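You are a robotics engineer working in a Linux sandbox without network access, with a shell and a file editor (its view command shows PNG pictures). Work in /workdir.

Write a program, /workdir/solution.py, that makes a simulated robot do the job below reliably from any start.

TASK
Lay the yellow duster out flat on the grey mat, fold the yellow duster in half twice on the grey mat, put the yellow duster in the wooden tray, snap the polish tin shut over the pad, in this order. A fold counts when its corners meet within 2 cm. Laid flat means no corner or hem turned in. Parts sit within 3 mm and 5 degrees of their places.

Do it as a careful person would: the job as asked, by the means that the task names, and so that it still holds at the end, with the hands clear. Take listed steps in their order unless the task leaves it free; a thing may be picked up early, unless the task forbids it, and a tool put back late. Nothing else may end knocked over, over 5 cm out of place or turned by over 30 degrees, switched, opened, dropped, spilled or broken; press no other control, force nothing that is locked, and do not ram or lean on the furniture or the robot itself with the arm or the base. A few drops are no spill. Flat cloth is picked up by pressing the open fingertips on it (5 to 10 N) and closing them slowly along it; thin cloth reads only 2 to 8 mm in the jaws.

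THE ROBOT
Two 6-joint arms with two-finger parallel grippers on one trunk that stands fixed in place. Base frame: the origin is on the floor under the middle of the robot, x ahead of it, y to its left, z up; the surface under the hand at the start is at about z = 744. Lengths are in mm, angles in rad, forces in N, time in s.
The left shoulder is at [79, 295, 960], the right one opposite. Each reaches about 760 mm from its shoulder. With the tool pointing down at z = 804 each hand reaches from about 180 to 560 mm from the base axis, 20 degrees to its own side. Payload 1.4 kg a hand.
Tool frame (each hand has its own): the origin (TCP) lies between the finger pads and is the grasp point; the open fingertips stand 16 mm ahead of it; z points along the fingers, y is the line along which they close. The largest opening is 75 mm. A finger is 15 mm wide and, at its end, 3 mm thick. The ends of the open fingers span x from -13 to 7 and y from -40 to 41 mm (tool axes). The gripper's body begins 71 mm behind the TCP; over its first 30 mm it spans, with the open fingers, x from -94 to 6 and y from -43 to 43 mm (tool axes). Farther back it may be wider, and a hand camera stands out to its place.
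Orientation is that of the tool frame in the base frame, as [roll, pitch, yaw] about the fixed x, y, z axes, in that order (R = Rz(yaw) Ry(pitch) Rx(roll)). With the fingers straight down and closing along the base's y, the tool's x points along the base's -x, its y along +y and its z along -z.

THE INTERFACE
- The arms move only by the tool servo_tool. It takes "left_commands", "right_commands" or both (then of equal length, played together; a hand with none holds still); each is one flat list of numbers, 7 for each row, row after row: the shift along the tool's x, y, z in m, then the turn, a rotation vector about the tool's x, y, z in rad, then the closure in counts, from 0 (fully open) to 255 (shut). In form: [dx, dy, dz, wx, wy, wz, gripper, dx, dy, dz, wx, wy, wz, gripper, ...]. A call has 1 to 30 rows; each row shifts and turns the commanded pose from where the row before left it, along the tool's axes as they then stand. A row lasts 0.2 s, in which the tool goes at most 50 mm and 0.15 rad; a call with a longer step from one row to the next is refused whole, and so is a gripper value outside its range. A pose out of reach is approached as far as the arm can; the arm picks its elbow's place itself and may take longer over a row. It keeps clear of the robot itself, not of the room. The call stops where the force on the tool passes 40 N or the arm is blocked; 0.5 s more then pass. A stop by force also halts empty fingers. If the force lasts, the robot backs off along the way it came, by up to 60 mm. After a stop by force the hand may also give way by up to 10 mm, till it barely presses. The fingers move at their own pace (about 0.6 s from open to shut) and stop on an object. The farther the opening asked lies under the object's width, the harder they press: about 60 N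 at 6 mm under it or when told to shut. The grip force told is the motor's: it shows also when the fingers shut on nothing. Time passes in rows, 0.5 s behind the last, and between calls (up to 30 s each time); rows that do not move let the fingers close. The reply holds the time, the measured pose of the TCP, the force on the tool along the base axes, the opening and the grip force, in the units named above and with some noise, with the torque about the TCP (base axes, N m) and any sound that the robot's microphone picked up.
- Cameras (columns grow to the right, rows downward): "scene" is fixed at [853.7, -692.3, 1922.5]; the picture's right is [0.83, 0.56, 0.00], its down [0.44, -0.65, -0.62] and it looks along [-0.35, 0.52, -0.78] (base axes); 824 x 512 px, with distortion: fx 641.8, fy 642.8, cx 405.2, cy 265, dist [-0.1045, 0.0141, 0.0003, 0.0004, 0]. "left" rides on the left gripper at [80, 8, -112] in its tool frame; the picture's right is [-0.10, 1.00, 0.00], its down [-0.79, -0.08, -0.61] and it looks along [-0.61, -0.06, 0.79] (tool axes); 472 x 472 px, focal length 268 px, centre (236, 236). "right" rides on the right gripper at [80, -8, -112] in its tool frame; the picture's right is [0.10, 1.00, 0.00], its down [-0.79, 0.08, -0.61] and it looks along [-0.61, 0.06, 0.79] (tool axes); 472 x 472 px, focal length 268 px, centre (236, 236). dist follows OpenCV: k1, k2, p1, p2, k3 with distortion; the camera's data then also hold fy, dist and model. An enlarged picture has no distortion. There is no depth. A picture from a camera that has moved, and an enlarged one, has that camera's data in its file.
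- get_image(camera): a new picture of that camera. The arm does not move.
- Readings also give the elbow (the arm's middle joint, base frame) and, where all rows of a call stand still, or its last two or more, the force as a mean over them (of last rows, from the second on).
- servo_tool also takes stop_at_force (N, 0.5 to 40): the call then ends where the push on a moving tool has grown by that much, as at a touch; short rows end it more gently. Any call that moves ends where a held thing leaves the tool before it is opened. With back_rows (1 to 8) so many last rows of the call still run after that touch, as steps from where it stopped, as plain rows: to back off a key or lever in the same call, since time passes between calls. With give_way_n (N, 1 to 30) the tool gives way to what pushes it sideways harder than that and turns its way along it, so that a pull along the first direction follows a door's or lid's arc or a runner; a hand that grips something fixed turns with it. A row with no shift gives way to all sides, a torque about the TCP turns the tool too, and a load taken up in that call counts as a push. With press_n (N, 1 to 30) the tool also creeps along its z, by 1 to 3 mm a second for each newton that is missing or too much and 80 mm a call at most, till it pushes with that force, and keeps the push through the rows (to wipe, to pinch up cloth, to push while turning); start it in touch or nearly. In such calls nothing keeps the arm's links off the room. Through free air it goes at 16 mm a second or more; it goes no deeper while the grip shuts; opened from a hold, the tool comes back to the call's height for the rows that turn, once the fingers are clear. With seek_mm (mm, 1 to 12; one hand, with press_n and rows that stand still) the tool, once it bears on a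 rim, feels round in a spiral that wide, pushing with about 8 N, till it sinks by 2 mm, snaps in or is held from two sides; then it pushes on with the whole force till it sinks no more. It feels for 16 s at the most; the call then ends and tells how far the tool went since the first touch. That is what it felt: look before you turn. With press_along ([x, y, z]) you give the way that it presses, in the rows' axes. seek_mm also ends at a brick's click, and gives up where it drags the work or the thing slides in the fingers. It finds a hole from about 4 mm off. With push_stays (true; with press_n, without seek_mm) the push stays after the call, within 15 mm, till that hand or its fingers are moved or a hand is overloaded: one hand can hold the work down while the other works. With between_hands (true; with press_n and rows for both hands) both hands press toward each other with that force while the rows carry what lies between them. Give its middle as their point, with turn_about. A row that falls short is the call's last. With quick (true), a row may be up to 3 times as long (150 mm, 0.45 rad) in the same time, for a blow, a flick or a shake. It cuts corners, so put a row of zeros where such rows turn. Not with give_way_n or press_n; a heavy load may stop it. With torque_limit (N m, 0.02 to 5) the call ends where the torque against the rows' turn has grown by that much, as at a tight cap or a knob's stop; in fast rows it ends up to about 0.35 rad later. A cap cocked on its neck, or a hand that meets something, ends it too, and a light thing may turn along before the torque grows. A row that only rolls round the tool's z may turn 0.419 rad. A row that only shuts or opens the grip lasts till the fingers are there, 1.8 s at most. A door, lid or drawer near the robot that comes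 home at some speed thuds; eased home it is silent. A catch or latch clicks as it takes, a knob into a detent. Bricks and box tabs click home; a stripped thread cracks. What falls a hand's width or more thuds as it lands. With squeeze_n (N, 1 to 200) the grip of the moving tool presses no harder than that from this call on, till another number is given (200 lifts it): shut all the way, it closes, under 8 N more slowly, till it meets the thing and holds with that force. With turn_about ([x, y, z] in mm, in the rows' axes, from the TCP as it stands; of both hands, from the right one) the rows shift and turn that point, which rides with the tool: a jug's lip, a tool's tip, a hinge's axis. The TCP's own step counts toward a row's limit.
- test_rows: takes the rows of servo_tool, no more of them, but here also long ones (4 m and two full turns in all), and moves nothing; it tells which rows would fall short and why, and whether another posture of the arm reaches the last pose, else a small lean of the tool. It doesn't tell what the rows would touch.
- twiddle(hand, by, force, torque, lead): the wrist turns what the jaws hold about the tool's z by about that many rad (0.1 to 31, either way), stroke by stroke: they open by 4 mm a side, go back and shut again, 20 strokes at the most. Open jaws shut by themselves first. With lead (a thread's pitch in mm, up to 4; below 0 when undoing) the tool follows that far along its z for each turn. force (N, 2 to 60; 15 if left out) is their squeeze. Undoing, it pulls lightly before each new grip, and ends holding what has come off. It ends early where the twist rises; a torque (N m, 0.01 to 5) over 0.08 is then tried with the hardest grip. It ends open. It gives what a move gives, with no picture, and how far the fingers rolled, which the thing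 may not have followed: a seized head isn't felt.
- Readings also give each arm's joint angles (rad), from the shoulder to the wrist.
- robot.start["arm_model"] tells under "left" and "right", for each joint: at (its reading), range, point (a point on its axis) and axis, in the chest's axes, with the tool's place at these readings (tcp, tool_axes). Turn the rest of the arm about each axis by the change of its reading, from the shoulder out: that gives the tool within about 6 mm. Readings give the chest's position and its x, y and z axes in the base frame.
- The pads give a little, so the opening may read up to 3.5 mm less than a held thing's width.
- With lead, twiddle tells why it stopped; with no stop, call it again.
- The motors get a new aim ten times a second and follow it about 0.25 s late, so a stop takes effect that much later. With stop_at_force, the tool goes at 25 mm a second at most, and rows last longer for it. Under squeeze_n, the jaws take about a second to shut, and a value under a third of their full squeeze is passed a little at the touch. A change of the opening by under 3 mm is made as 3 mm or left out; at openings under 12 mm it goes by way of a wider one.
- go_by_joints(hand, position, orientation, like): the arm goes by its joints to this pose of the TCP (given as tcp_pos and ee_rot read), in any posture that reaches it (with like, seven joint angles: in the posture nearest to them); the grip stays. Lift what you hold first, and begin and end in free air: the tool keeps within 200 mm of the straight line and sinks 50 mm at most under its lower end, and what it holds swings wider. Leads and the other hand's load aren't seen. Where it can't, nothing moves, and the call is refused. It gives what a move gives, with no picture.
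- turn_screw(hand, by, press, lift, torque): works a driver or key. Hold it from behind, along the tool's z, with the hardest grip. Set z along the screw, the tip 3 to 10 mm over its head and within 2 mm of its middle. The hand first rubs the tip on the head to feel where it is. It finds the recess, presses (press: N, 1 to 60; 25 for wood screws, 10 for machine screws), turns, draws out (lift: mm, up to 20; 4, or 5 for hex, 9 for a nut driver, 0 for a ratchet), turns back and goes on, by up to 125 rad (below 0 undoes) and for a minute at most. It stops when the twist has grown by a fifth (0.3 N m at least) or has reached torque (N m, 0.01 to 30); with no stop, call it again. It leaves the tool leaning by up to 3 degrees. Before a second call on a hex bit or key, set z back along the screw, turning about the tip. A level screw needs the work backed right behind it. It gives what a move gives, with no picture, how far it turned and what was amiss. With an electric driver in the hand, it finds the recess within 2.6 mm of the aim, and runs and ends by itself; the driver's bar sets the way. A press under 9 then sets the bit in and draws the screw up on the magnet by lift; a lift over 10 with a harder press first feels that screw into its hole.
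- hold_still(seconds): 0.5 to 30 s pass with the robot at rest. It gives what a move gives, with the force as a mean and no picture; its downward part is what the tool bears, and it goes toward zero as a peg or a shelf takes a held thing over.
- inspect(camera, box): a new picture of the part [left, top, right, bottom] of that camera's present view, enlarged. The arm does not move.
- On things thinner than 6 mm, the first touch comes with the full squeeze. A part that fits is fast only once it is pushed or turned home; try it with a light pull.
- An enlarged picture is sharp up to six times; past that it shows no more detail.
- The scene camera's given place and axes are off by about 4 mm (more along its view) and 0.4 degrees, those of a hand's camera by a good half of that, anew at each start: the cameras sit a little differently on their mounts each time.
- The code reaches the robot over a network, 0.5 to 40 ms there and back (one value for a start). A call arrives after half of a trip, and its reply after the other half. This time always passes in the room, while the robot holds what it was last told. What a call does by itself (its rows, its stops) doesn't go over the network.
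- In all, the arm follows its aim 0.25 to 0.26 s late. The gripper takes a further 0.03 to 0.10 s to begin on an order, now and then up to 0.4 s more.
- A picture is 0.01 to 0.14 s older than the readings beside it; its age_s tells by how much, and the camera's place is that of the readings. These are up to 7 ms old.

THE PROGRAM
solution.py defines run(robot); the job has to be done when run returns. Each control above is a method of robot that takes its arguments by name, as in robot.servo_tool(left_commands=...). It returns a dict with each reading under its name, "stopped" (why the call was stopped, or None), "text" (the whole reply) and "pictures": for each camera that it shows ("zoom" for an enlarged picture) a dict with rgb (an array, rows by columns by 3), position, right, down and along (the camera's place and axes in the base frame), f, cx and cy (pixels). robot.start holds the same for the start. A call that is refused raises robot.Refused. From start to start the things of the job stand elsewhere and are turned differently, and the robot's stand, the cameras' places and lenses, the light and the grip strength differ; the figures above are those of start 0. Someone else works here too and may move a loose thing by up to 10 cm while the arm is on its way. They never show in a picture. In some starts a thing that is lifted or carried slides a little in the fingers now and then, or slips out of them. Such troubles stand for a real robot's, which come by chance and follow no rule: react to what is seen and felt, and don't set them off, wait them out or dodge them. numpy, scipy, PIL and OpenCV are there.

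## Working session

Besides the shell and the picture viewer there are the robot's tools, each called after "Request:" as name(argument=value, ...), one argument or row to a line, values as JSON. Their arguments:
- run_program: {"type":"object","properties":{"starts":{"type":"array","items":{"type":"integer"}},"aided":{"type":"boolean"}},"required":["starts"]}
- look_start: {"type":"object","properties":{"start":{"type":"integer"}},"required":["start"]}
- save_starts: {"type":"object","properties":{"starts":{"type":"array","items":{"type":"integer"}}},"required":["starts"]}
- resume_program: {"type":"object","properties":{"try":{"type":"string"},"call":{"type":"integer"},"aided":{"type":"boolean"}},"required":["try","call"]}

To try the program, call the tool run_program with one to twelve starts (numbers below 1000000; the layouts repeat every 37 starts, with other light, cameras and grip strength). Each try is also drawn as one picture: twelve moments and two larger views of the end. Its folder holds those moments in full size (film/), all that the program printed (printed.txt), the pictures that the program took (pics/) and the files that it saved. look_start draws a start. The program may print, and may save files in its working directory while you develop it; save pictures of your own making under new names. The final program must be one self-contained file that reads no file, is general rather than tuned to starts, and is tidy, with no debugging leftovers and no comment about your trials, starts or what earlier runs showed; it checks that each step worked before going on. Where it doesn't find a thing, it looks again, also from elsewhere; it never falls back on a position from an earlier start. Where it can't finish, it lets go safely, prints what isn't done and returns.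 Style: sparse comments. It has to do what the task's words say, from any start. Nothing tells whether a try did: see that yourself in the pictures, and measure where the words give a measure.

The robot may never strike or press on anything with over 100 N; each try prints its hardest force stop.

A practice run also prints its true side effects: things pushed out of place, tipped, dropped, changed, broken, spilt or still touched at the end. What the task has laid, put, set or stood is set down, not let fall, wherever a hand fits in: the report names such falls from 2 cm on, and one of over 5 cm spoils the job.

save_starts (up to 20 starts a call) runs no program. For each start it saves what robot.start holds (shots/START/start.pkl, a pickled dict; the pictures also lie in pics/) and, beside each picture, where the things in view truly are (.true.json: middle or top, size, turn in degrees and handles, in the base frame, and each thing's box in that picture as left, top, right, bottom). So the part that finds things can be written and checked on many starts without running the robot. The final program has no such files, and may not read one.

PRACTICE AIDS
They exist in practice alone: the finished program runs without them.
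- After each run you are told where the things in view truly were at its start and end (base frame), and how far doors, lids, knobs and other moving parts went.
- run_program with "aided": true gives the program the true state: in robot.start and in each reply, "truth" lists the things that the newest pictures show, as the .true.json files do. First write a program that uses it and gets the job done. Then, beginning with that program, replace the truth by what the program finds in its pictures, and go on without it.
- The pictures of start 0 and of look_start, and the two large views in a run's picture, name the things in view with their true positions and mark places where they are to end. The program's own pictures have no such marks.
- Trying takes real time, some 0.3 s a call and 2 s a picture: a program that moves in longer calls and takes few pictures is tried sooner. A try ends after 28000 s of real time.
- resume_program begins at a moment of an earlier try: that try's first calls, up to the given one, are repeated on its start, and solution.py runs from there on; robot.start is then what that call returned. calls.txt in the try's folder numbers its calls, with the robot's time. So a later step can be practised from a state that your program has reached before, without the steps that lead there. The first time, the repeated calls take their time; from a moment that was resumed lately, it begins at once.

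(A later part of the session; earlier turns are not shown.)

View /workdir/view/a.jpg

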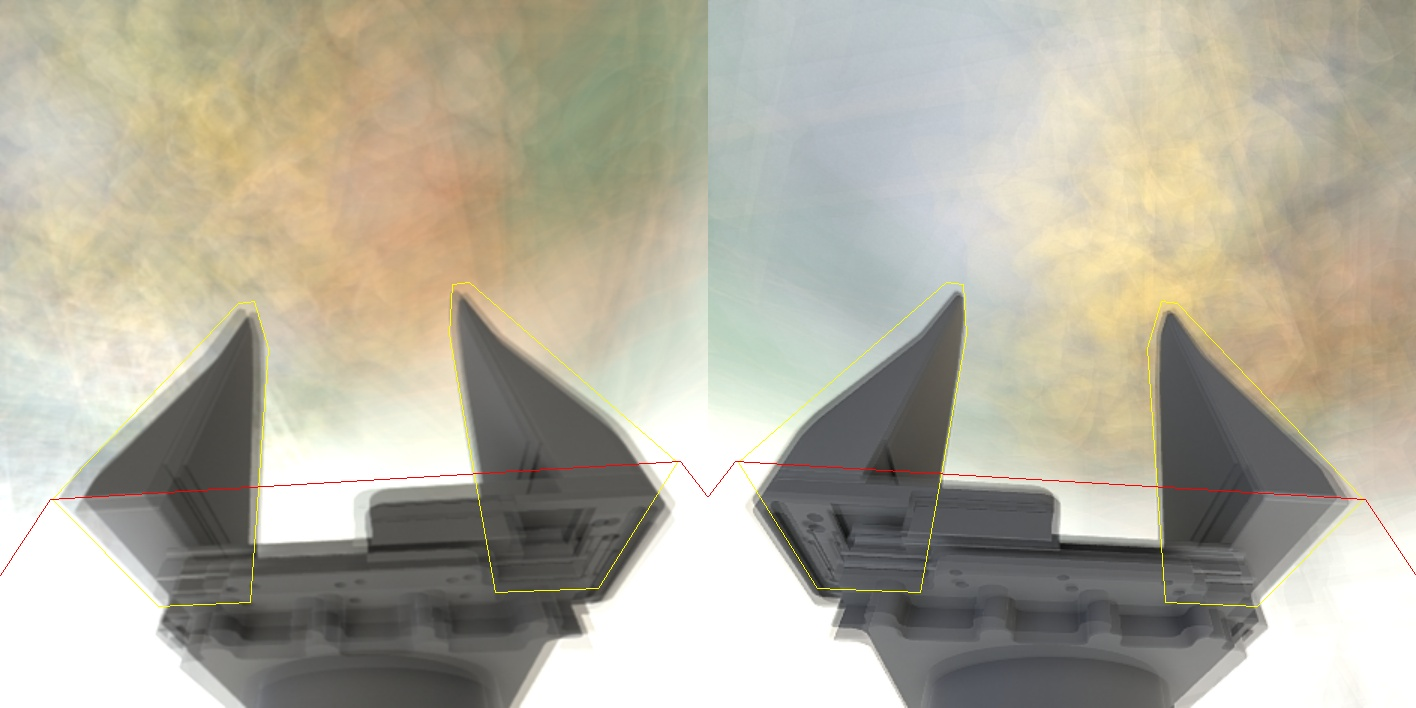

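```bash
cd /workdir; ls; ls dev src runs; cat dev/base1.py
```

```text
dev
pics
runs
shots
solution.py
src
start0
view
dev:
base0.py
base1.py
camerr.py
col.py
e1.py
e2.py
e3.py
kin0.py
mont.py
mt.py
reg.pkl
reg.py
reg2.py
reg3.py

runs:
002_start1
004_start2
005_start11
005_start2
005_start22
006_start11
006_start2
006_start22
006_start3
007_start11
007_start2
007_start22
007_start3
008_start11
008_start2
008_start3

src:
import time, pickle
import numpy as np, cv2
from scipy.spatial.transform import Rotation as Rot
np.set_printoptions(linewidth=200,suppress=True,precision=1)
LOGF=open('log.txt','w')
def log(*a): print(*a,file=LOGF,flush=True)
def rotv(w): return cv2.Rodrigues(np.asarray(w,float))[0]
def rvec(R): return Rot.from_matrix(R).as_rotvec()
def rx(a): return rotv([a,0,0])
def ry(a): return rotv([0,a,0])
def rz(a): return rotv([0,0,a])
def V(*a): return np.array(a,float)
def unit(v): return v/(np.linalg.norm(v)+1e-9)
def wrap(a): return (a+np.pi)%(2*np.pi)-np.pi
BASE={'left':V(60,300),'right':V(60,-300)}
TIP=V(0,0,16)
MAT=744
def tool(az,tilt=0,spin=0): return rz(az)@ry(np.pi-tilt)@rz(spin)
def azim(h,p): return np.arctan2(p[1]-BASE[h][1],p[0]-BASE[h][0])
def slack(h,tip,R):
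    w=tip-R@(TIP+V(44,0,166.3))
    q1=azim(h,w); M=rz(-q1)@R
    phi=np.arctan2(M[0,2],M[2,2])%(2*np.pi); a=np.arcsin(-M[1,2]); b=np.arctan2(M[1,0],M[1,1])
    r=np.hypot(*(w[:2]-BASE[h]))-20-74*np.sin(phi); z=w[2]-960-74*np.cos(phi)
    d=np.hypot(r,z); l1,l2=264,252.2
    if d>l1+l2-4: return (l1+l2-4-d)/200
    e=np.arccos(np.clip((d*d-l1*l1-l2*l2)/(2*l1*l2),-1,1))
    q2=np.arctan2(r,z)-np.arctan2(l2*np.sin(e),l1+l2*np.cos(e)); q3=e+.2402; q4=phi-q2-q3
    return min((l1+l2-4-d)/200,2.06-q2,q2+1.536,3.054-q3,1.536-abs(q4),1.536-abs(a),2.06-abs(b),1.9-abs(q1))
def lean(h,tip,R,m=.04):
    ax=rz(azim(h,tip))@V(0,-1,0)
    for t in np.arange(0,1.7,.02):
        R2=rotv(ax*t)@R
        if slack(h,tip,R2)>m: return R2
    log('   UNREACHABLE',h,tip); return R
class Bot:
    def __init__(s,robot):
        s.r=robot; s.last=robot.start; s.cmd={h:s.pose(h) for h in BASE}
        s.g={h:(0 if s.last[h+'_finger_gap']>40 else 255) for h in BASE}; s.log=[]; s.n=0; s.T=robot.start.get('truth')
    def pose(s,h):
        R=Rot.from_euler('xyz',s.last[h+'_ee_rot']).as_matrix()
        return np.array(s.last[h+'_tcp_pos'],float)+R@TIP,R
    def rec(s,name,r,t):
        s.n+=1
        if 'left_tcp_pos' in r: s.last=r
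        if r.get('truth'): s.T=r['truth']
        s.log.append((name,{k:(v if k!='pictures' else {c:{a:b for a,b in p.items() if a!='rgb'} for c,p in v.items()}) for k,v in r.items()},s.last))
        extra=[l for l in r['text'].split('\n') if l and not l.startswith(('left_','right_','chest','time_s','left joints','right joints','taken')) and 'times; it' not in l]
        log(f'#{s.n} {name} wall {time.time()-t:.1f} t={r.get("time_s")}',*extra)
    def show(s,h):
        p,R=s.pose(h); cp,cR=s.cmd[h]
        log('   ',h,p,'err',p-cp,np.degrees(rvec(R@cR.T)),'tilt %.0f'%np.degrees(np.arccos(-R[2,2])),'F',s.last[h+'_contact_force'],'gap',s.last[h+'_finger_gap'],s.last[h+'_grasp_force'])
    def move(s,goals,step=40,turn=.13,n=1,tail=0,**kw):
        """goals: hand -> list of (tip,R,grip) of equal length"""
        goals={h:(g if isinstance(g,list) else [g]) for h,g in goals.items()}
        cur={h:(*s.cmd[h],s.g[h]) for h in goals}; path={h:[cur[h]] for h in goals}
        for k in range(len(next(iter(goals.values())))):
            nxt={}; N=n
            for h in goals:
                p,R,g=goals[h][k]; cp,cR,cg=cur[h]
                p=cp if p is None else np.array(p,float); R=lean(h,p,cR if R is None else R,.04 if goals[h][k][0] is not None else -1); g=cg if g is None else g
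                nxt[h]=(p,R,g); N=max(N,int(np.ceil(np.linalg.norm(p-cp)/step)),int(np.ceil(np.linalg.norm(rvec(cR.T@R))/turn)))
            for h in goals:
                (cp,cR,cg),(p,R,g)=cur[h],nxt[h]; w=rvec(cR.T@R)
                for i in range(1,N+1):
                    pi=cp+(p-cp)*i/N; Ri=cR@rotv(w*i/N)
                    path[h].append((pi,lean(h,pi,Ri,.02) if i<N else R,cg+(g-cg)*i/N))
            cur=nxt
        rows={h:[] for h in goals}
        for i in range(1,len(path[h])):
            m=1
            for h in goals:
                (p0,R0,_),(p1,R1,_)=path[h][i-1:i+1]
                m=max(m,int(np.ceil(np.linalg.norm(rvec(R0.T@R1))/(.44 if kw.get('quick') else .148))),int(np.ceil(np.linalg.norm(p1-R1@TIP-p0+R0@TIP)/(148 if kw.get('quick') else 49))))
            for h in goals:
                (p0,R0,_),(p1,R1,g)=path[h][i-1:i+1]; w=rvec(R0.T@R1)/m; d=(p1-R1@TIP-p0+R0@TIP)/m
                for j in range(m): rows[h].append([*((R0@rotv(w*j)).T@d/1000),*w,g])
        for h in goals:
            rows[h]+=[[0]*6+[cur[h][2]]]*tail; s.cmd[h]=cur[h][:2]; s.g[h]=cur[h][2]
        N=len(rows[h])
        for i in range(0,N,30):
            t=time.time()
            r=s.r.servo_tool(**{h+'_commands':[float(v) for x in rows[h][i:i+30] for v in x] for h in rows},**kw)
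            s.rec(f'servo {N} {kw}',r,t)
            if r['stopped']: break
        for h in goals:
            s.show(h)
            if r['stopped'] or 'out of reach' in r['text'] or 'press_n' in kw or np.linalg.norm(s.pose(h)[0]-s.cmd[h][0])>12: s.cmd[h]=s.pose(h)
        return r
    def img(s,c):
        t=time.time(); r=s.r.get_image(camera=c); s.rec('img '+c,r,t); return r['pictures'][c]
    def zoom(s,c,box):
        t=time.time(); r=s.r.inspect(camera=c,box=[int(v) for v in box]); s.rec('zoom '+c,r,t); return r['pictures']['zoom']
    def truth(s,name):
        return next((x for x in s.T if x['name']==name),None)
    def corners(s):
        d=s.truth('yellow duster'); log('   corners',np.array(d['own_corners']).astype(int).tolist(),'open',d['lies_open'],'top',d['top_z'],'mid',d['centre']); return np.array(d['own_corners']),np.array(d['centre'])
    def save(s): pickle.dump(s.log,open('log.pkl','wb'))
def project(p,X):
    c=(np.atleast_2d(X)-p['position'])@np.array([p['right'],p['down'],p['along']]).T
    u=c[:,:2]/c[:,2:]
    if 'dist' in p:
        k=p['dist']; r2=(u**2).sum(1,keepdims=True); u=u*(1+k[0]*r2+k[1]*r2*r2)
    return u*[p['f'],p.get('fy',p['f'])]+[p['cx'],p['cy']]
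def snap(b,name,c=None,half=260):
    s=b.r.start['pictures']['scene'] if 'scene' in b.r.start['pictures'] else b.img('scene')
    if c is None: b.img('scene'); c=b.corners()[1]
    u=project(s,c)[0]; r=half*s['f']/np.linalg.norm(c-s['position'])
    p=b.zoom('scene',[max(0,u[0]-r*1.6),max(0,u[1]-r),min(824,u[0]+r*1.6),min(512,u[1]+r)])
    cv2.imwrite(name+'.jpg',p['rgb'][:,:,::-1])
def hsnap(b,name,h): cv2.imwrite(name+'.jpg',b.img(h)['rgb'][:,:,::-1])
def pinch(b,h,p,az=None,opening=45,press=6,hover=40,name=None):
    az=azim(h,p) if az is None else az
    g=255*(1-opening/75); tip=V(p[0],p[1],MAT+2)
    R=lean(h,tip,tool(az,.1),.06)
    b.move({h:[(tip+V(0,0,hover+60),R,g),(tip+V(0,0,hover),R,g),(tip+V(0,0,6),R,g)]})
    R=b.cmd[h][1]; al=[round(float(v),3) for v in R.T@V(0,0,-1)]
    b.move({h:(None,None,None)},n=5,press_n=press,press_along=al)
    if name: hsnap(b,name+'0',h)
    b.move({h:(None,None,255)},n=6,press_n=press,press_along=al)
    b.g[h]=255
    if name: hsnap(b,name+'1',h)
```

```bash
cd /workdir; cat dev/reg.py; cat dev/reg2.py; cat dev/reg3.py; cat dev/e3.py
```

```text
import pickle,numpy as np,json,cv2,sys,glob
from scipy.optimize import least_squares
from scipy.ndimage import map_coordinates
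exec(open('dev/base1.py').read().replace("open('log.txt','w')","None"))
def chroma(rgb,s=.8):
    l=np.log(cv2.GaussianBlur(rgb.astype(np.float32),(0,0),s)+4)
    return l[...,0]-l[...,1],l[...,2]-l[...,1],l[...,1]
def moved(p,v,about):
    R=rotv(v[:3]); q=dict(p)
    q['position']=about+R@(p['position']-about)+v[3:6]
    for k in('right','down','along'): q[k]=R@p[k]
    return q
def model(mat,tray,cam,tab):
    E=[]
    def side(c,hx,hy,zf,cls,skip=()):
        for k,(n,hn,ht) in enumerate(((V(1,0,0),hx,hy),(V(-1,0,0),hx,hy),(V(0,1,0),hy,hx),(V(0,-1,0),hy,hx))):
            t=V(-n[1],n[0],0); o=V(c[0],c[1],0)+n*hn; z=zf((cam-o)@n>0)
            for s in np.arange(-ht+8,ht-7,12): E.append((o+t*s+V(0,0,z),t,n,cls,k))
    side(mat,238,248,lambda f:740 if f else 744,0)
    side(tray,120,120,lambda f:740 if f else 770,1)
    for k,(o,n,t,L) in enumerate(((V(mat[0]+tab[0],mat[1]+tab[2],740),V(1,0,0),V(0,-1,0),1100),(V(mat[0]+tab[1],mat[1]+tab[2],740),V(-1,0,0),V(0,-1,0),1100),(V(mat[0]+tab[0],mat[1]+tab[2],740),V(0,-1,0),V(1,0,0),tab[1]-tab[0]))):
        for s in np.arange(15,L-15,15): E.append((o+t*s,t,n,2,k))
    return [np.array(x) for x in zip(*E)]
def search(p,F,X,T,N,cls,R):
    a,b,l=F
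    u=project(p,X); ok=((X-p['position'])@p['along']>30)
    t=project(p,X+T)-u; t/=np.linalg.norm(t,axis=1,keepdims=True); n=np.c_[-t[:,1],t[:,0]]; n*=np.sign(((project(p,X+N)-u)*n).sum(1))[:,None]
    s=np.arange(-R-3,R+3.1,.5); P=u[:,None]+n[:,None]*s[None,:,None]
    g=lambda A:map_coordinates(A,[P[...,1]-.5,P[...,0]-.5],order=1,cval=np.nan)
    A,B,L=g(a),g(b),g(l); G=A+B*(cls[:,None]==0)
    d=G[:,:-4]-G[:,4:]; d=d[:,4:-4]
    Ai,Bi,Li,Ao,Bo=A[:,:-12],B[:,:-12],L[:,:-12],A[:,12:],B[:,12:]
    good=(Ao<-.11)&(Bo<-.05)&np.where(cls[:,None]==0,(abs(Ai)<.13)&(Bi>-.06)&(Li>L[:,12:]-.1),(Ai>0.05)&(Ai-.25>Bi*-.3-.2))
    d=np.where(good,d,0); k=d.argmax(1); i=np.arange(len(k)); ok&=(d[i,k]>.1)
    w=np.clip(d-.6*d[i,k][:,None],0,None)*(abs(np.arange(d.shape[1])-k[:,None])<5); sk=(w*s[6:-6]).sum(1)/(w.sum(1)+1e-9)
    return ok,u+n*sk[:,None],n
def register(p,rgb,mat,tray,tab,tcp,use=(0,1,2)):
    F=chroma(rgb); X,T,N,cls,k=model(mat,tray,p['position'],tab); v=np.zeros(6)
    for R in (30,14,6,3):
        ok,U,n=search(moved(p,v,tcp),F,X,T,N,cls,R); ok&=np.isin(cls,use)
        f=lambda v:np.r_[((project(moved(p,v,tcp),X[ok])-U[ok])*n[ok]).sum(1),v[3:]/15,v[:3]/.1]
        r=least_squares(f,v,loss='cauchy',f_scale=R/6,x_scale=[.01]*3+[3]*3); v=r.x
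    return v,r,(X[ok],U[ok],n[ok],cls[ok],k[ok])
if __name__=='__main__':
  out=[]
  for d in sorted(glob.glob('runs/008_*')):
    L=pickle.load(open(d+'/log.pkl','rb')); cnt={'left':0,'right':0}
    s=int(d.split('start')[1]); T={x['name']+('_t' if 'top' in x else ''):x for x in json.load(open(f'shots/{s}/pics/000_scene.true.json'))['things']}
    mat=np.array(T['grey mat_t']['top']); tray=np.array(T['wooden tray_t']['top'])
    for name,r,last in L:
        if not name.startswith('img'): continue
        h=name[4:]; p=r['pictures'][h]; rgb=cv2.imread(f'{d}/{h}{cnt[h]:02d}.png')[:,:,::-1]; cnt[h]+=1
        tcp=np.array(last[h+'_tcp_pos']); R=Rot.from_euler('xyz',last[h+'_ee_rot']).as_matrix()
        v,res,obs=register(p,rgb,mat,tray,TAB:=(-250,440,640),tcp,use=(0,1))
        cov=np.sqrt(np.diag(np.linalg.inv(res.jac.T@res.jac)))*.5
        q=moved(p,v,tcp); X,Tt,N,cls,k=model(mat,tray,p['position'],TAB); ok,U,n=search(q,chroma(rgb),X,Tt,N,cls,25)
        tb=[]
        for j in range(3):
            m=ok&(cls==2)&(k==j)
            if m.sum()>5:
                dd=(U[m]-[236,236])/q['f']; ray=dd[:,:1]*q['right']+dd[:,1:]*q['down']+q['along']; P=q['position']+ray*((740-q['position'][2])/ray[:,2:]); tb.append(round(np.median((P-mat)[:,j//2])))
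            else: tb.append(None)
        if s==11: print(s,h[0],'rot(tool)',np.degrees(R.T@v[:3]),'t',v[3:],'n',len(obs[0]),'rms %.2f'%np.median(abs(res.fun)),'sd',np.degrees(cov[:3]).max().round(1),cov[3:].max().round(1),tb)
        out.append((s,h,p,last,v,obs,cov))
  pickle.dump(out,open('dev/reg.pkl','wb'))
import pickle,numpy as np
exec(open('dev/reg.py').read().split("if __name__")[0])
D=pickle.load(open('dev/reg.pkl','rb'))
def axes(h,q):
    sg=-1 if h=='left' else 1; y=BASE[h][1]
    P=np.array([[60,y,919],[80,y,960],[80,y,1224],[20,y,1469],[20,y,1543],[20,y,1543.]]); A=np.array([[0,0,sg],[0,1,0],[0,1,0],[0,1,0],[sg,0,0],[0,0,sg]],float)
    q=np.array(q)[[0,1,3,4,5,6]]-[0,0,0,0,np.pi/2,0]; R=np.eye(3);t=np.zeros(3);Ps=[];As=[]
    for i in range(6):
        Ps.append(R@P[i]+t);As.append(R@A[i]); Ri=rotv(A[i]*q[i]); t=R@(P[i]-Ri@P[i])+t;R=R@Ri
    return np.array(Ps),np.array(As),q
np.set_printoptions(precision=1)
for s in (11,2,3):
  for h in BASE:
    d=[x for x in D if x[0]==s and x[1]==h and x[6][3:].max()<2.5]
    print(s,h,len(d)); prev=None
    for _,_,p,last,v,obs,cov in d:
        P,A,q=axes(h,last[h+'_joint angles']); tcp=np.array(last[h+'_tcp_pos'])
        J=np.vstack([A.T*200,np.cross(A,tcp-P).T]); dq=np.linalg.lstsq(J,np.r_[v[:3]*200,v[3:]],rcond=None)[0]
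        if s!=3 and (h=='left' or s==2): print('   q',q.round(2).tolist(),'dq',np.degrees(dq),'w',np.degrees(v[:3]),'t',v[3:],tcp.round())
exec(open('dev/reg2.py').read().split("for s in")[0])
def design(h,last,kind):
    P,A,q=axes(h,last[h+'_joint angles']); tcp=np.array(last[h+'_tcp_pos']); R=Rot.from_euler('xyz',last[h+'_ee_rot']).as_matrix()
    J=np.vstack([A.T,np.cross(A,tcp-P).T]); Z=np.zeros((3,3)); cols=[J*.03]
    if 't' in kind: cols.append(np.vstack([Z,R*10]))
    if 'm' in kind: cols.append(np.vstack([R*.005,Z]))
    if 'b' in kind: cols.append(np.vstack([Z,np.eye(3)*10]))
    if 'r' in kind: cols.append(np.vstack([A.T*.03,np.zeros((3,6))]))
    if 'g' in kind: cols.append(J*(q-[.3,.3,1.4,1.1,0,0])*.02)
    if 's' in kind:
        com=(tcp+P[4])/2; tau=np.cross(com-P,[0,0,-1]); cols.append(J*(tau*A).sum(1)/300*.02)
    return np.hstack(cols)
for kind in('','tm','tmb','tmr','tmg','tms','tmbr','tmbrgs'):
  print('kind',kind)
  E=[]
  for s in (11,2,3):
    for h in BASE:
        d=[x for x in D if x[0]==s and x[1]==h and x[6][3:].max()<2.5]
        Ms=[design(h,x[3],kind) for x in d]; Ws=[]
        for x in d:
            p=x[2]; tcp=np.array(x[3][h+'_tcp_pos']); X,U,n=x[5][:3]; v=x[4]
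            f=lambda v:((project(moved(p,v,tcp),X)-U)*n).sum(1)
            Jv=np.array([(f(v+e*s_)-f(v))/s_ for e,s_ in zip(np.eye(6),[1e-4]*3+[.01]*3)]).T
            C=np.linalg.inv(Jv.T@Jv/.8**2+np.diag([1e2]*3+[1e-3]*3))+np.diag([.002]*3+[.7]*3)**2
            Ws.append(np.linalg.cholesky(np.linalg.inv(C)).T)
        def fit(I):
            A=np.vstack([Ws[i]@Ms[i] for i in I]+[np.eye(Ms[0].shape[1])]); y=np.concatenate([Ws[i]@d[i][4] for i in I]+[np.zeros(Ms[0].shape[1])])
            return np.linalg.lstsq(A,y,rcond=None)[0]
        e=np.array([d[i][4]-Ms[i]@fit([j for j in range(len(d)) if j!=i]) for i in range(len(d))]); E.append(e)
        if kind in('tm','tmb','tmr'): print('    ',s,h,fit(range(len(d))))
  E=np.vstack(E); print('  loo rms deg',np.degrees(E[:,:3].std(0)).round(2).tolist(),'mm',E[:,3:].std(0).round(2).tolist())
def tr(b,goals):
    rows={}
    for h,(p,R) in goals.items():
        p0,R0=b.cmd[h]; rows[h+'_commands']=[float(v) for v in [*(R0.T@(p-R@TIP-p0+R0@TIP)/1000),*rvec(R0.T@R),0]]
    r=b.r.test_rows(**rows); return r
def run(robot):
    b=Bot(robot); rng=np.random.default_rng(1)
    mat=np.array(b.truth('grey mat')['top'])
    PARK={'left':(V(300,380,1000),tool(0,.2),0),'right':(V(280,-450,1000),tool(-.3,.2),0)}
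    b.move(PARK)
    r=tr(b,{'right':(V(200,-200,750),tool(0,.3))}); log(r)
    r=tr(b,{'right':(V(400,-200,750),tool(0,.3))}); log(r)
    for h in BASE:
        for i in range(14):
            while 1:
                p=V(rng.uniform(300,600),rng.uniform(-100,300) if h=='left' else rng.uniform(-350,50),rng.uniform(880,1120))
                az=np.arctan2(mat[1]+150-p[1],mat[0]+200-p[0])+rng.uniform(-.6,.6)
                R=tool(az,rng.uniform(-.1,.6))
                if slack(h,p,R)>.08: break
            b.move({h:(p,R,0)})
            cv2.imwrite(f'{h}{i:02d}.png',b.img(h)['rgb'][:,:,::-1])
        b.move({h:PARK[h]})
    b.save()
    if mat[1]!=-125 or mat[0]!=545: return
    short=lambda r:'short by' in r['text']
    for z in (750,800,900,1000):
        for az,t in ((0,-.2),(0,0),(0,.3),(0,.6),(1.2,0),(-1.2,0),(.7,.3)):
            b.move({'right':(V(380,-200,z+100),tool(az,t),0)}) if 0 else 0
            lo,hi=100,420
            for k in range(5):
                m=(lo+hi)/2; r=tr(b,{'right':(V(m,-150,z),tool(az,t))})
                if short(r): lo=m; why=r['text']
                else: hi=m
            log('body',z,az,t,hi,why[-150:].replace('\n',' '))
    for (al,tl,ar,trr,dx,dz) in ((-.6,.2,.6,.2,0,0),(0,.2,0,.2,0,0),(-.6,.2,.6,.2,100,0),(-.6,.2,.6,.2,-100,0),(-.6,.2,.6,.2,0,100),(-1.2,.5,1.2,.5,0,0),(-.6,1.,.6,.2,0,200),(-.6,1.,.6,.2,0,300)):
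        b.move({'left':(V(400,100,830+dz),tool(al,tl),0)})
        lo,hi=0,400
        for k in range(6):
            m=(lo+hi)/2; r=tr(b,{'right':(V(400+dx,100-m,830),tool(ar,trr))})
            if short(r): lo=m; why=r['text']
            else: hi=m
        log('arms',al,tl,ar,trr,dx,dz,hi,why[-150:].replace('\n',' '))
```

View /workdir/start0/pics/000_scene.png

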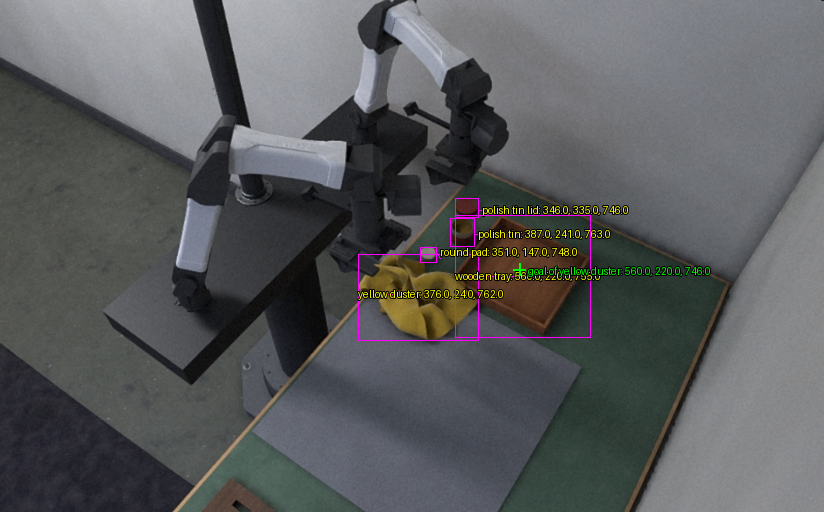

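```bash
cd /workdir; python3 -c "
import json
d=json.load(open('shots/3/pics/000_scene.true.json'))
for t in d['things']: print(t)
"; ls runs/007_start3 runs/006_start3; cat dev/mt.py; cat dev/e2.py
```

```text
{'name': 'yellow duster', 'centre': [429.0, -57.0, 765.0], 'corners': [[460.0, -140.0, 756.0], [569.0, -32.0, 756.0], [412.0, 33.0, 746.0], [331.0, -108.0, 746.0]], 'top_z': 802.0, 'own_corners': [[398.0, -18.0, 746.0], [331.0, -108.0, 746.0], [433.0, -54.0, 776.0], [549.0, -18.0, 746.0]], 'lies_open': 0.25, 'box': [373, 306, 485, 387]}
{'name': 'grey mat', 'top': [495.0, -175.0, 744.0], 'size': [496.0, 476.0], 'yaw': -90.0}
{'name': 'wooden tray', 'top': [510.0, 220.0, 746.0], 'size': [226.0, 226.0], 'yaw': -90.0}
{'name': 'polish tin', 'centre': [269.0, 237.0, 763.0], 'size': [54.0, 54.0, 46.0], 'yaw': -148.0, 'tilt': 0, 'foot_top_z': [740.0, 786.0], 'box': [437, 211, 461, 240]}
{'name': 'round pad', 'centre': [338.0, 120.0, 748.0], 'size': [38.0, 38.0, 17.0], 'yaw': 163.0, 'tilt': 0, 'foot_top_z': [740.0, 757.0], 'box': [433, 266, 449, 283]}
{'name': 'polish tin lid', 'centre': [333.0, 366.0, 746.0], 'size': [58.0, 58.0, 13.0], 'yaw': 95.0, 'tilt': 0, 'foot_top_z': [740.0, 753.0], 'box': [489, 202, 513, 223]}
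{'name': 'wooden tray', 'centre': [510.0, 220.0, 755.0], 'size': [240.0, 240.0, 30.0], 'yaw': -90.0, 'tilt': 0, 'foot_top_z': [740.0, 770.0], 'box': [454, 224, 601, 355]}
runs/006_start3:
a_hang.jpg
b_trail.jpg
c_pinch.jpg
calls.txt
d_hang.jpg
e_hang.jpg
f_kite.jpg
film
film.png
g_kite.jpg
h_pinch.jpg
i_two.jpg
j_flat.jpg
log.pkl
log.txt
pics
printed.txt
solution.py

runs/007_start3:
c_pinch0.jpg
c_pinch1.jpg
calls.txt
d_hang.jpg
e_hang.jpg
f_kite.jpg
film
film.png
g_kite.jpg
h_pinch0.jpg
h_pinch1.jpg
i_two.jpg
j_flat.jpg
log.pkl
log.txt
pics
printed.txt
solution.py
import sys,glob,cv2,numpy as np,os
# mt.py out H cols files...
out,H,cols=sys.argv[1],int(sys.argv[2]),int(sys.argv[3]); fs=sys.argv[4:]
ims=[]
for f in fs:
    i=cv2.imread(f); i=cv2.resize(i,(int(i.shape[1]*H/i.shape[0]),H),interpolation=cv2.INTER_AREA)
    cv2.putText(i,f.replace('runs/','').replace('start','').replace('.jpg','').replace('.png',''),(3,14),0,.45,(255,255,255),1); ims.append(i)
rows=[np.hstack(ims[i:i+cols]) for i in range(0,len(ims),cols)]
W=max(r.shape[1] for r in rows)
cv2.imwrite(out,np.vstack([np.pad(r,((0,0),(0,W-r.shape[1]),(0,0))) for r in rows]))
def run(robot):
    b=Bot(robot)
    C,c=b.corners(); mat=np.array(b.truth('grey mat')['top'])
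    near=mat[0]-238; left=mat[1]+248
    PARK={'left':(V(300,330,980),tool(0,.2),0),'right':(V(260,-420,1000),tool(-.3,.2),0)}
    b.move({'right':PARK['right']})
    k=3;h='left'
    q=C[k]+unit(V(*(c-C[k])[:2],0))*18
    pinch(b,h,q,name='c_pinch')
    P=V(near+130,left-130,1320)
    b.move({h:[(q+V(0,0,80),None,255),(q+V(-40,-60,300),None,255),(P,tool(azim(h,P),1.2),255)]},tail=4)
    snap(b,'d_hang',half=330); hsnap(b,'e_hang',h); C,c=b.corners()
    Ln=P[2]-C[:,2].min(); log('hang',Ln)
    P1=V(near+130,left-330,MAT+Ln+5); P2=V(near+100,left-30,MAT+60)
    b.move({h:[(P1,tool(azim(h,P1),1.2),255),(P2,tool(azim(h,P2),.3),255)]},step=30)
    snap(b,'f_kite'); C,c=b.corners()
    cand=[(k+1)%4,(k+3)%4]; j=min(cand,key=lambda i:C[i,0]-2*C[i,2])
    q=C[j]+unit(V(*(c-C[j])[:2],0))*12
    h='right'
    b.move({h:(V(near+100,left-300,1000),tool(0,.1),0)}); hsnap(b,'g_kite',h)
    pinch(b,h,q,hover=60,name='h_pinch')
    W=310
    yl=min(left-30,160); x=near+300
    b.move({h:(q+V(0,0,80),None,255)})
    b.move({'left':(V(x,yl,1160),tool(-.3,1.1),255),'right':(V(x,yl-W,1160),tool(.3,1.1),255)},tail=4)
    snap(b,'i_two',half=330)
    b.move({'left':(V(near+20,yl,775),tool(-.3,.4),255),'right':(V(near+20,yl-W,775),tool(.3,.4),255)},step=30)
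    b.move({'left':[(None,None,0),PARK['left']],'right':[(None,None,0),PARK['right']]})
    snap(b,'j_flat'); b.corners()
    b.save()
```

```bash
cd /workdir; python3 dev/mt.py view/a.jpg 250 4 runs/007_start{2,3,11,22}/{d_hang,f_kite,i_two,j_flat}.jpg; grep -h -E "corners|hang" runs/007_start{2,3,11,22}/log.txt
```

```text
   corners [[429, 36, 748], [360, -41, 756], [452, -18, 803], [579, 76, 747]] open 0.26 top 816.0 mid [457.0, -2.0, 767.0]
   corners [[487, 5, 989], [440, -55, 830], [440, 43, 966], [444, 19, 1303]] open 0.14 top 1303.0 mid [452.0, -9.0, 1057.0]
   corners [[484, 3, 988], [444, -54, 829], [440, 43, 966], [444, 19, 1303]] open 0.13 top 1303.0 mid [452.0, -9.0, 1057.0]
hang 491.0
   corners [[444, -139, 753], [422, -237, 745], [432, -69, 745], [411, 126, 784]] open 0.38 top 805.0 mid [406.0, -98.0, 765.0]
   corners [[444, -139, 753], [422, -237, 745], [432, -69, 745], [411, 126, 784]] open 0.38 top 805.0 mid [406.0, -98.0, 765.0]
   corners [[612, -67, 886], [629, -186, 938], [627, -165, 1052], [625, 73, 1131]] open 0.15 top 1187.0 mid [601.0, -132.0, 1072.0]
   corners [[474, -58, 746], [426, -208, 755], [438, -142, 746], [374, 41, 745]] open 0.31 top 811.0 mid [359.0, -130.0, 757.0]
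   corners [[474, -58, 746], [426, -208, 755], [438, -142, 746], [374, 41, 745]] open 0.31 top 811.0 mid [359.0, -130.0, 757.0]
   corners [[398, -18, 746], [331, -108, 746], [433, -54, 776], [549, -18, 746]] open 0.25 top 802.0 mid [429.0, -57.0, 765.0]
   corners [[326, 11, 1026], [358, -141, 960], [358, -35, 1217], [393, -71, 1314]] open 0.1 top 1355.0 mid [374.0, -78.0, 1165.0]
   corners [[320, 3, 1025], [355, -143, 960], [354, -34, 1218], [393, -71, 1314]] open 0.1 top 1355.0 mid [373.0, -79.0, 1165.0]
hang 360.0
   corners [[372, -112, 745], [299, -292, 745], [406, -75, 745], [365, 46, 785]] open 0.32 top 826.0 mid [327.0, -83.0, 765.0]
   corners [[372, -112, 745], [299, -292, 745], [406, -75, 745], [365, 46, 785]] open 0.32 top 826.0 mid [327.0, -83.0, 765.0]
   corners [[482, 22, 885], [516, -287, 915], [566, -149, 1201], [554, -22, 1167]] open 0.11 top 1222.0 mid [530.0, -104.0, 1058.0]
   corners [[394, 31, 745], [381, -280, 745], [412, -118, 760], [349, -8, 746]] open 0.33 top 791.0 mid [326.0, -95.0, 756.0]
   corners [[394, 31, 745], [381, -280, 745], [412, -118, 760], [349, -8, 746]] open 0.33 top 791.0 mid [326.0, -95.0, 756.0]
   corners [[390, 36, 745], [386, -88, 756], [537, -45, 748], [502, 141, 751]] open 0.3 top 817.0 mid [444.0, 9.0, 766.0]
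   corners [[390, 36, 745], [386, -88, 756], [537, -45, 747], [500, 145, 745]] open 0.31 top 816.0 mid [444.0, 9.0, 765.0]
   corners [[390, 36, 745], [386, -88, 756], [537, -45, 747], [500, 145, 745]] open 0.31 top 816.0 mid [444.0, 9.0, 765.0]
hang 575.0
   corners [[390, 36, 745], [386, -88, 756], [537, -45, 747], [500, 145, 745]] open 0.31 top 816.0 mid [444.0, 9.0, 765.0]
   corners [[390, 36, 745], [386, -88, 756], [537, -45, 747], [500, 145, 745]] open 0.31 top 816.0 mid [444.0, 9.0, 765.0]
   corners [[390, 36, 745], [386, -88, 756], [537, -45, 747], [500, 145, 745]] open 0.31 top 816.0 mid [444.0, 9.0, 765.0]
   corners [[390, 36, 745], [386, -88, 756], [537, -45, 747], [500, 145, 745]] open 0.31 top 816.0 mid [444.0, 9.0, 765.0]
   corners [[390, 36, 745], [386, -88, 756], [537, -45, 747], [500, 145, 745]] open 0.31 top 816.0 mid [444.0, 9.0, 765.0]
   corners [[365, 88, 745], [310, -8, 748], [454, 45, 778], [524, 104, 745]] open 0.25 top 811.0 mid [405.0, 46.0, 766.0]
   corners [[344, 80, 989], [441, 53, 890], [389, 46, 1069], [379, 37, 1318]] open 0.12 top 1340.0 mid [384.0, 36.0, 1108.0]
   corners [[340, 80, 990], [440, 59, 890], [386, 50, 1069], [379, 37, 1318]] open 0.13 top 1340.0 mid [384.0, 37.0, 1109.0]
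hang 430.0
   corners [[342, 25, 745], [477, -167, 751], [405, -43, 750], [368, 137, 816]] open 0.29 top 838.0 mid [377.0, 7.0, 766.0]
   corners [[342, 25, 745], [477, -167, 751], [405, -43, 750], [368, 137, 816]] open 0.29 top 838.0 mid [377.0, 7.0, 766.0]
   corners [[490, 162, 852], [601, 177, 743], [552, 146, 923], [556, 136, 1173]] open 0.13 top 1196.0 mid [550.0, 135.0, 964.0]
   corners [[423, 187, 741], [627, 168, 753], [408, 133, 773], [272, 143, 746]] open 0.34 top 807.0 mid [423.0, 162.0, 763.0]
   corners [[423, 187, 741], [627, 168, 753], [408, 133, 773], [272, 143, 746]] open 0.34 top 807.0 mid [423.0, 162.0, 763.0]
```

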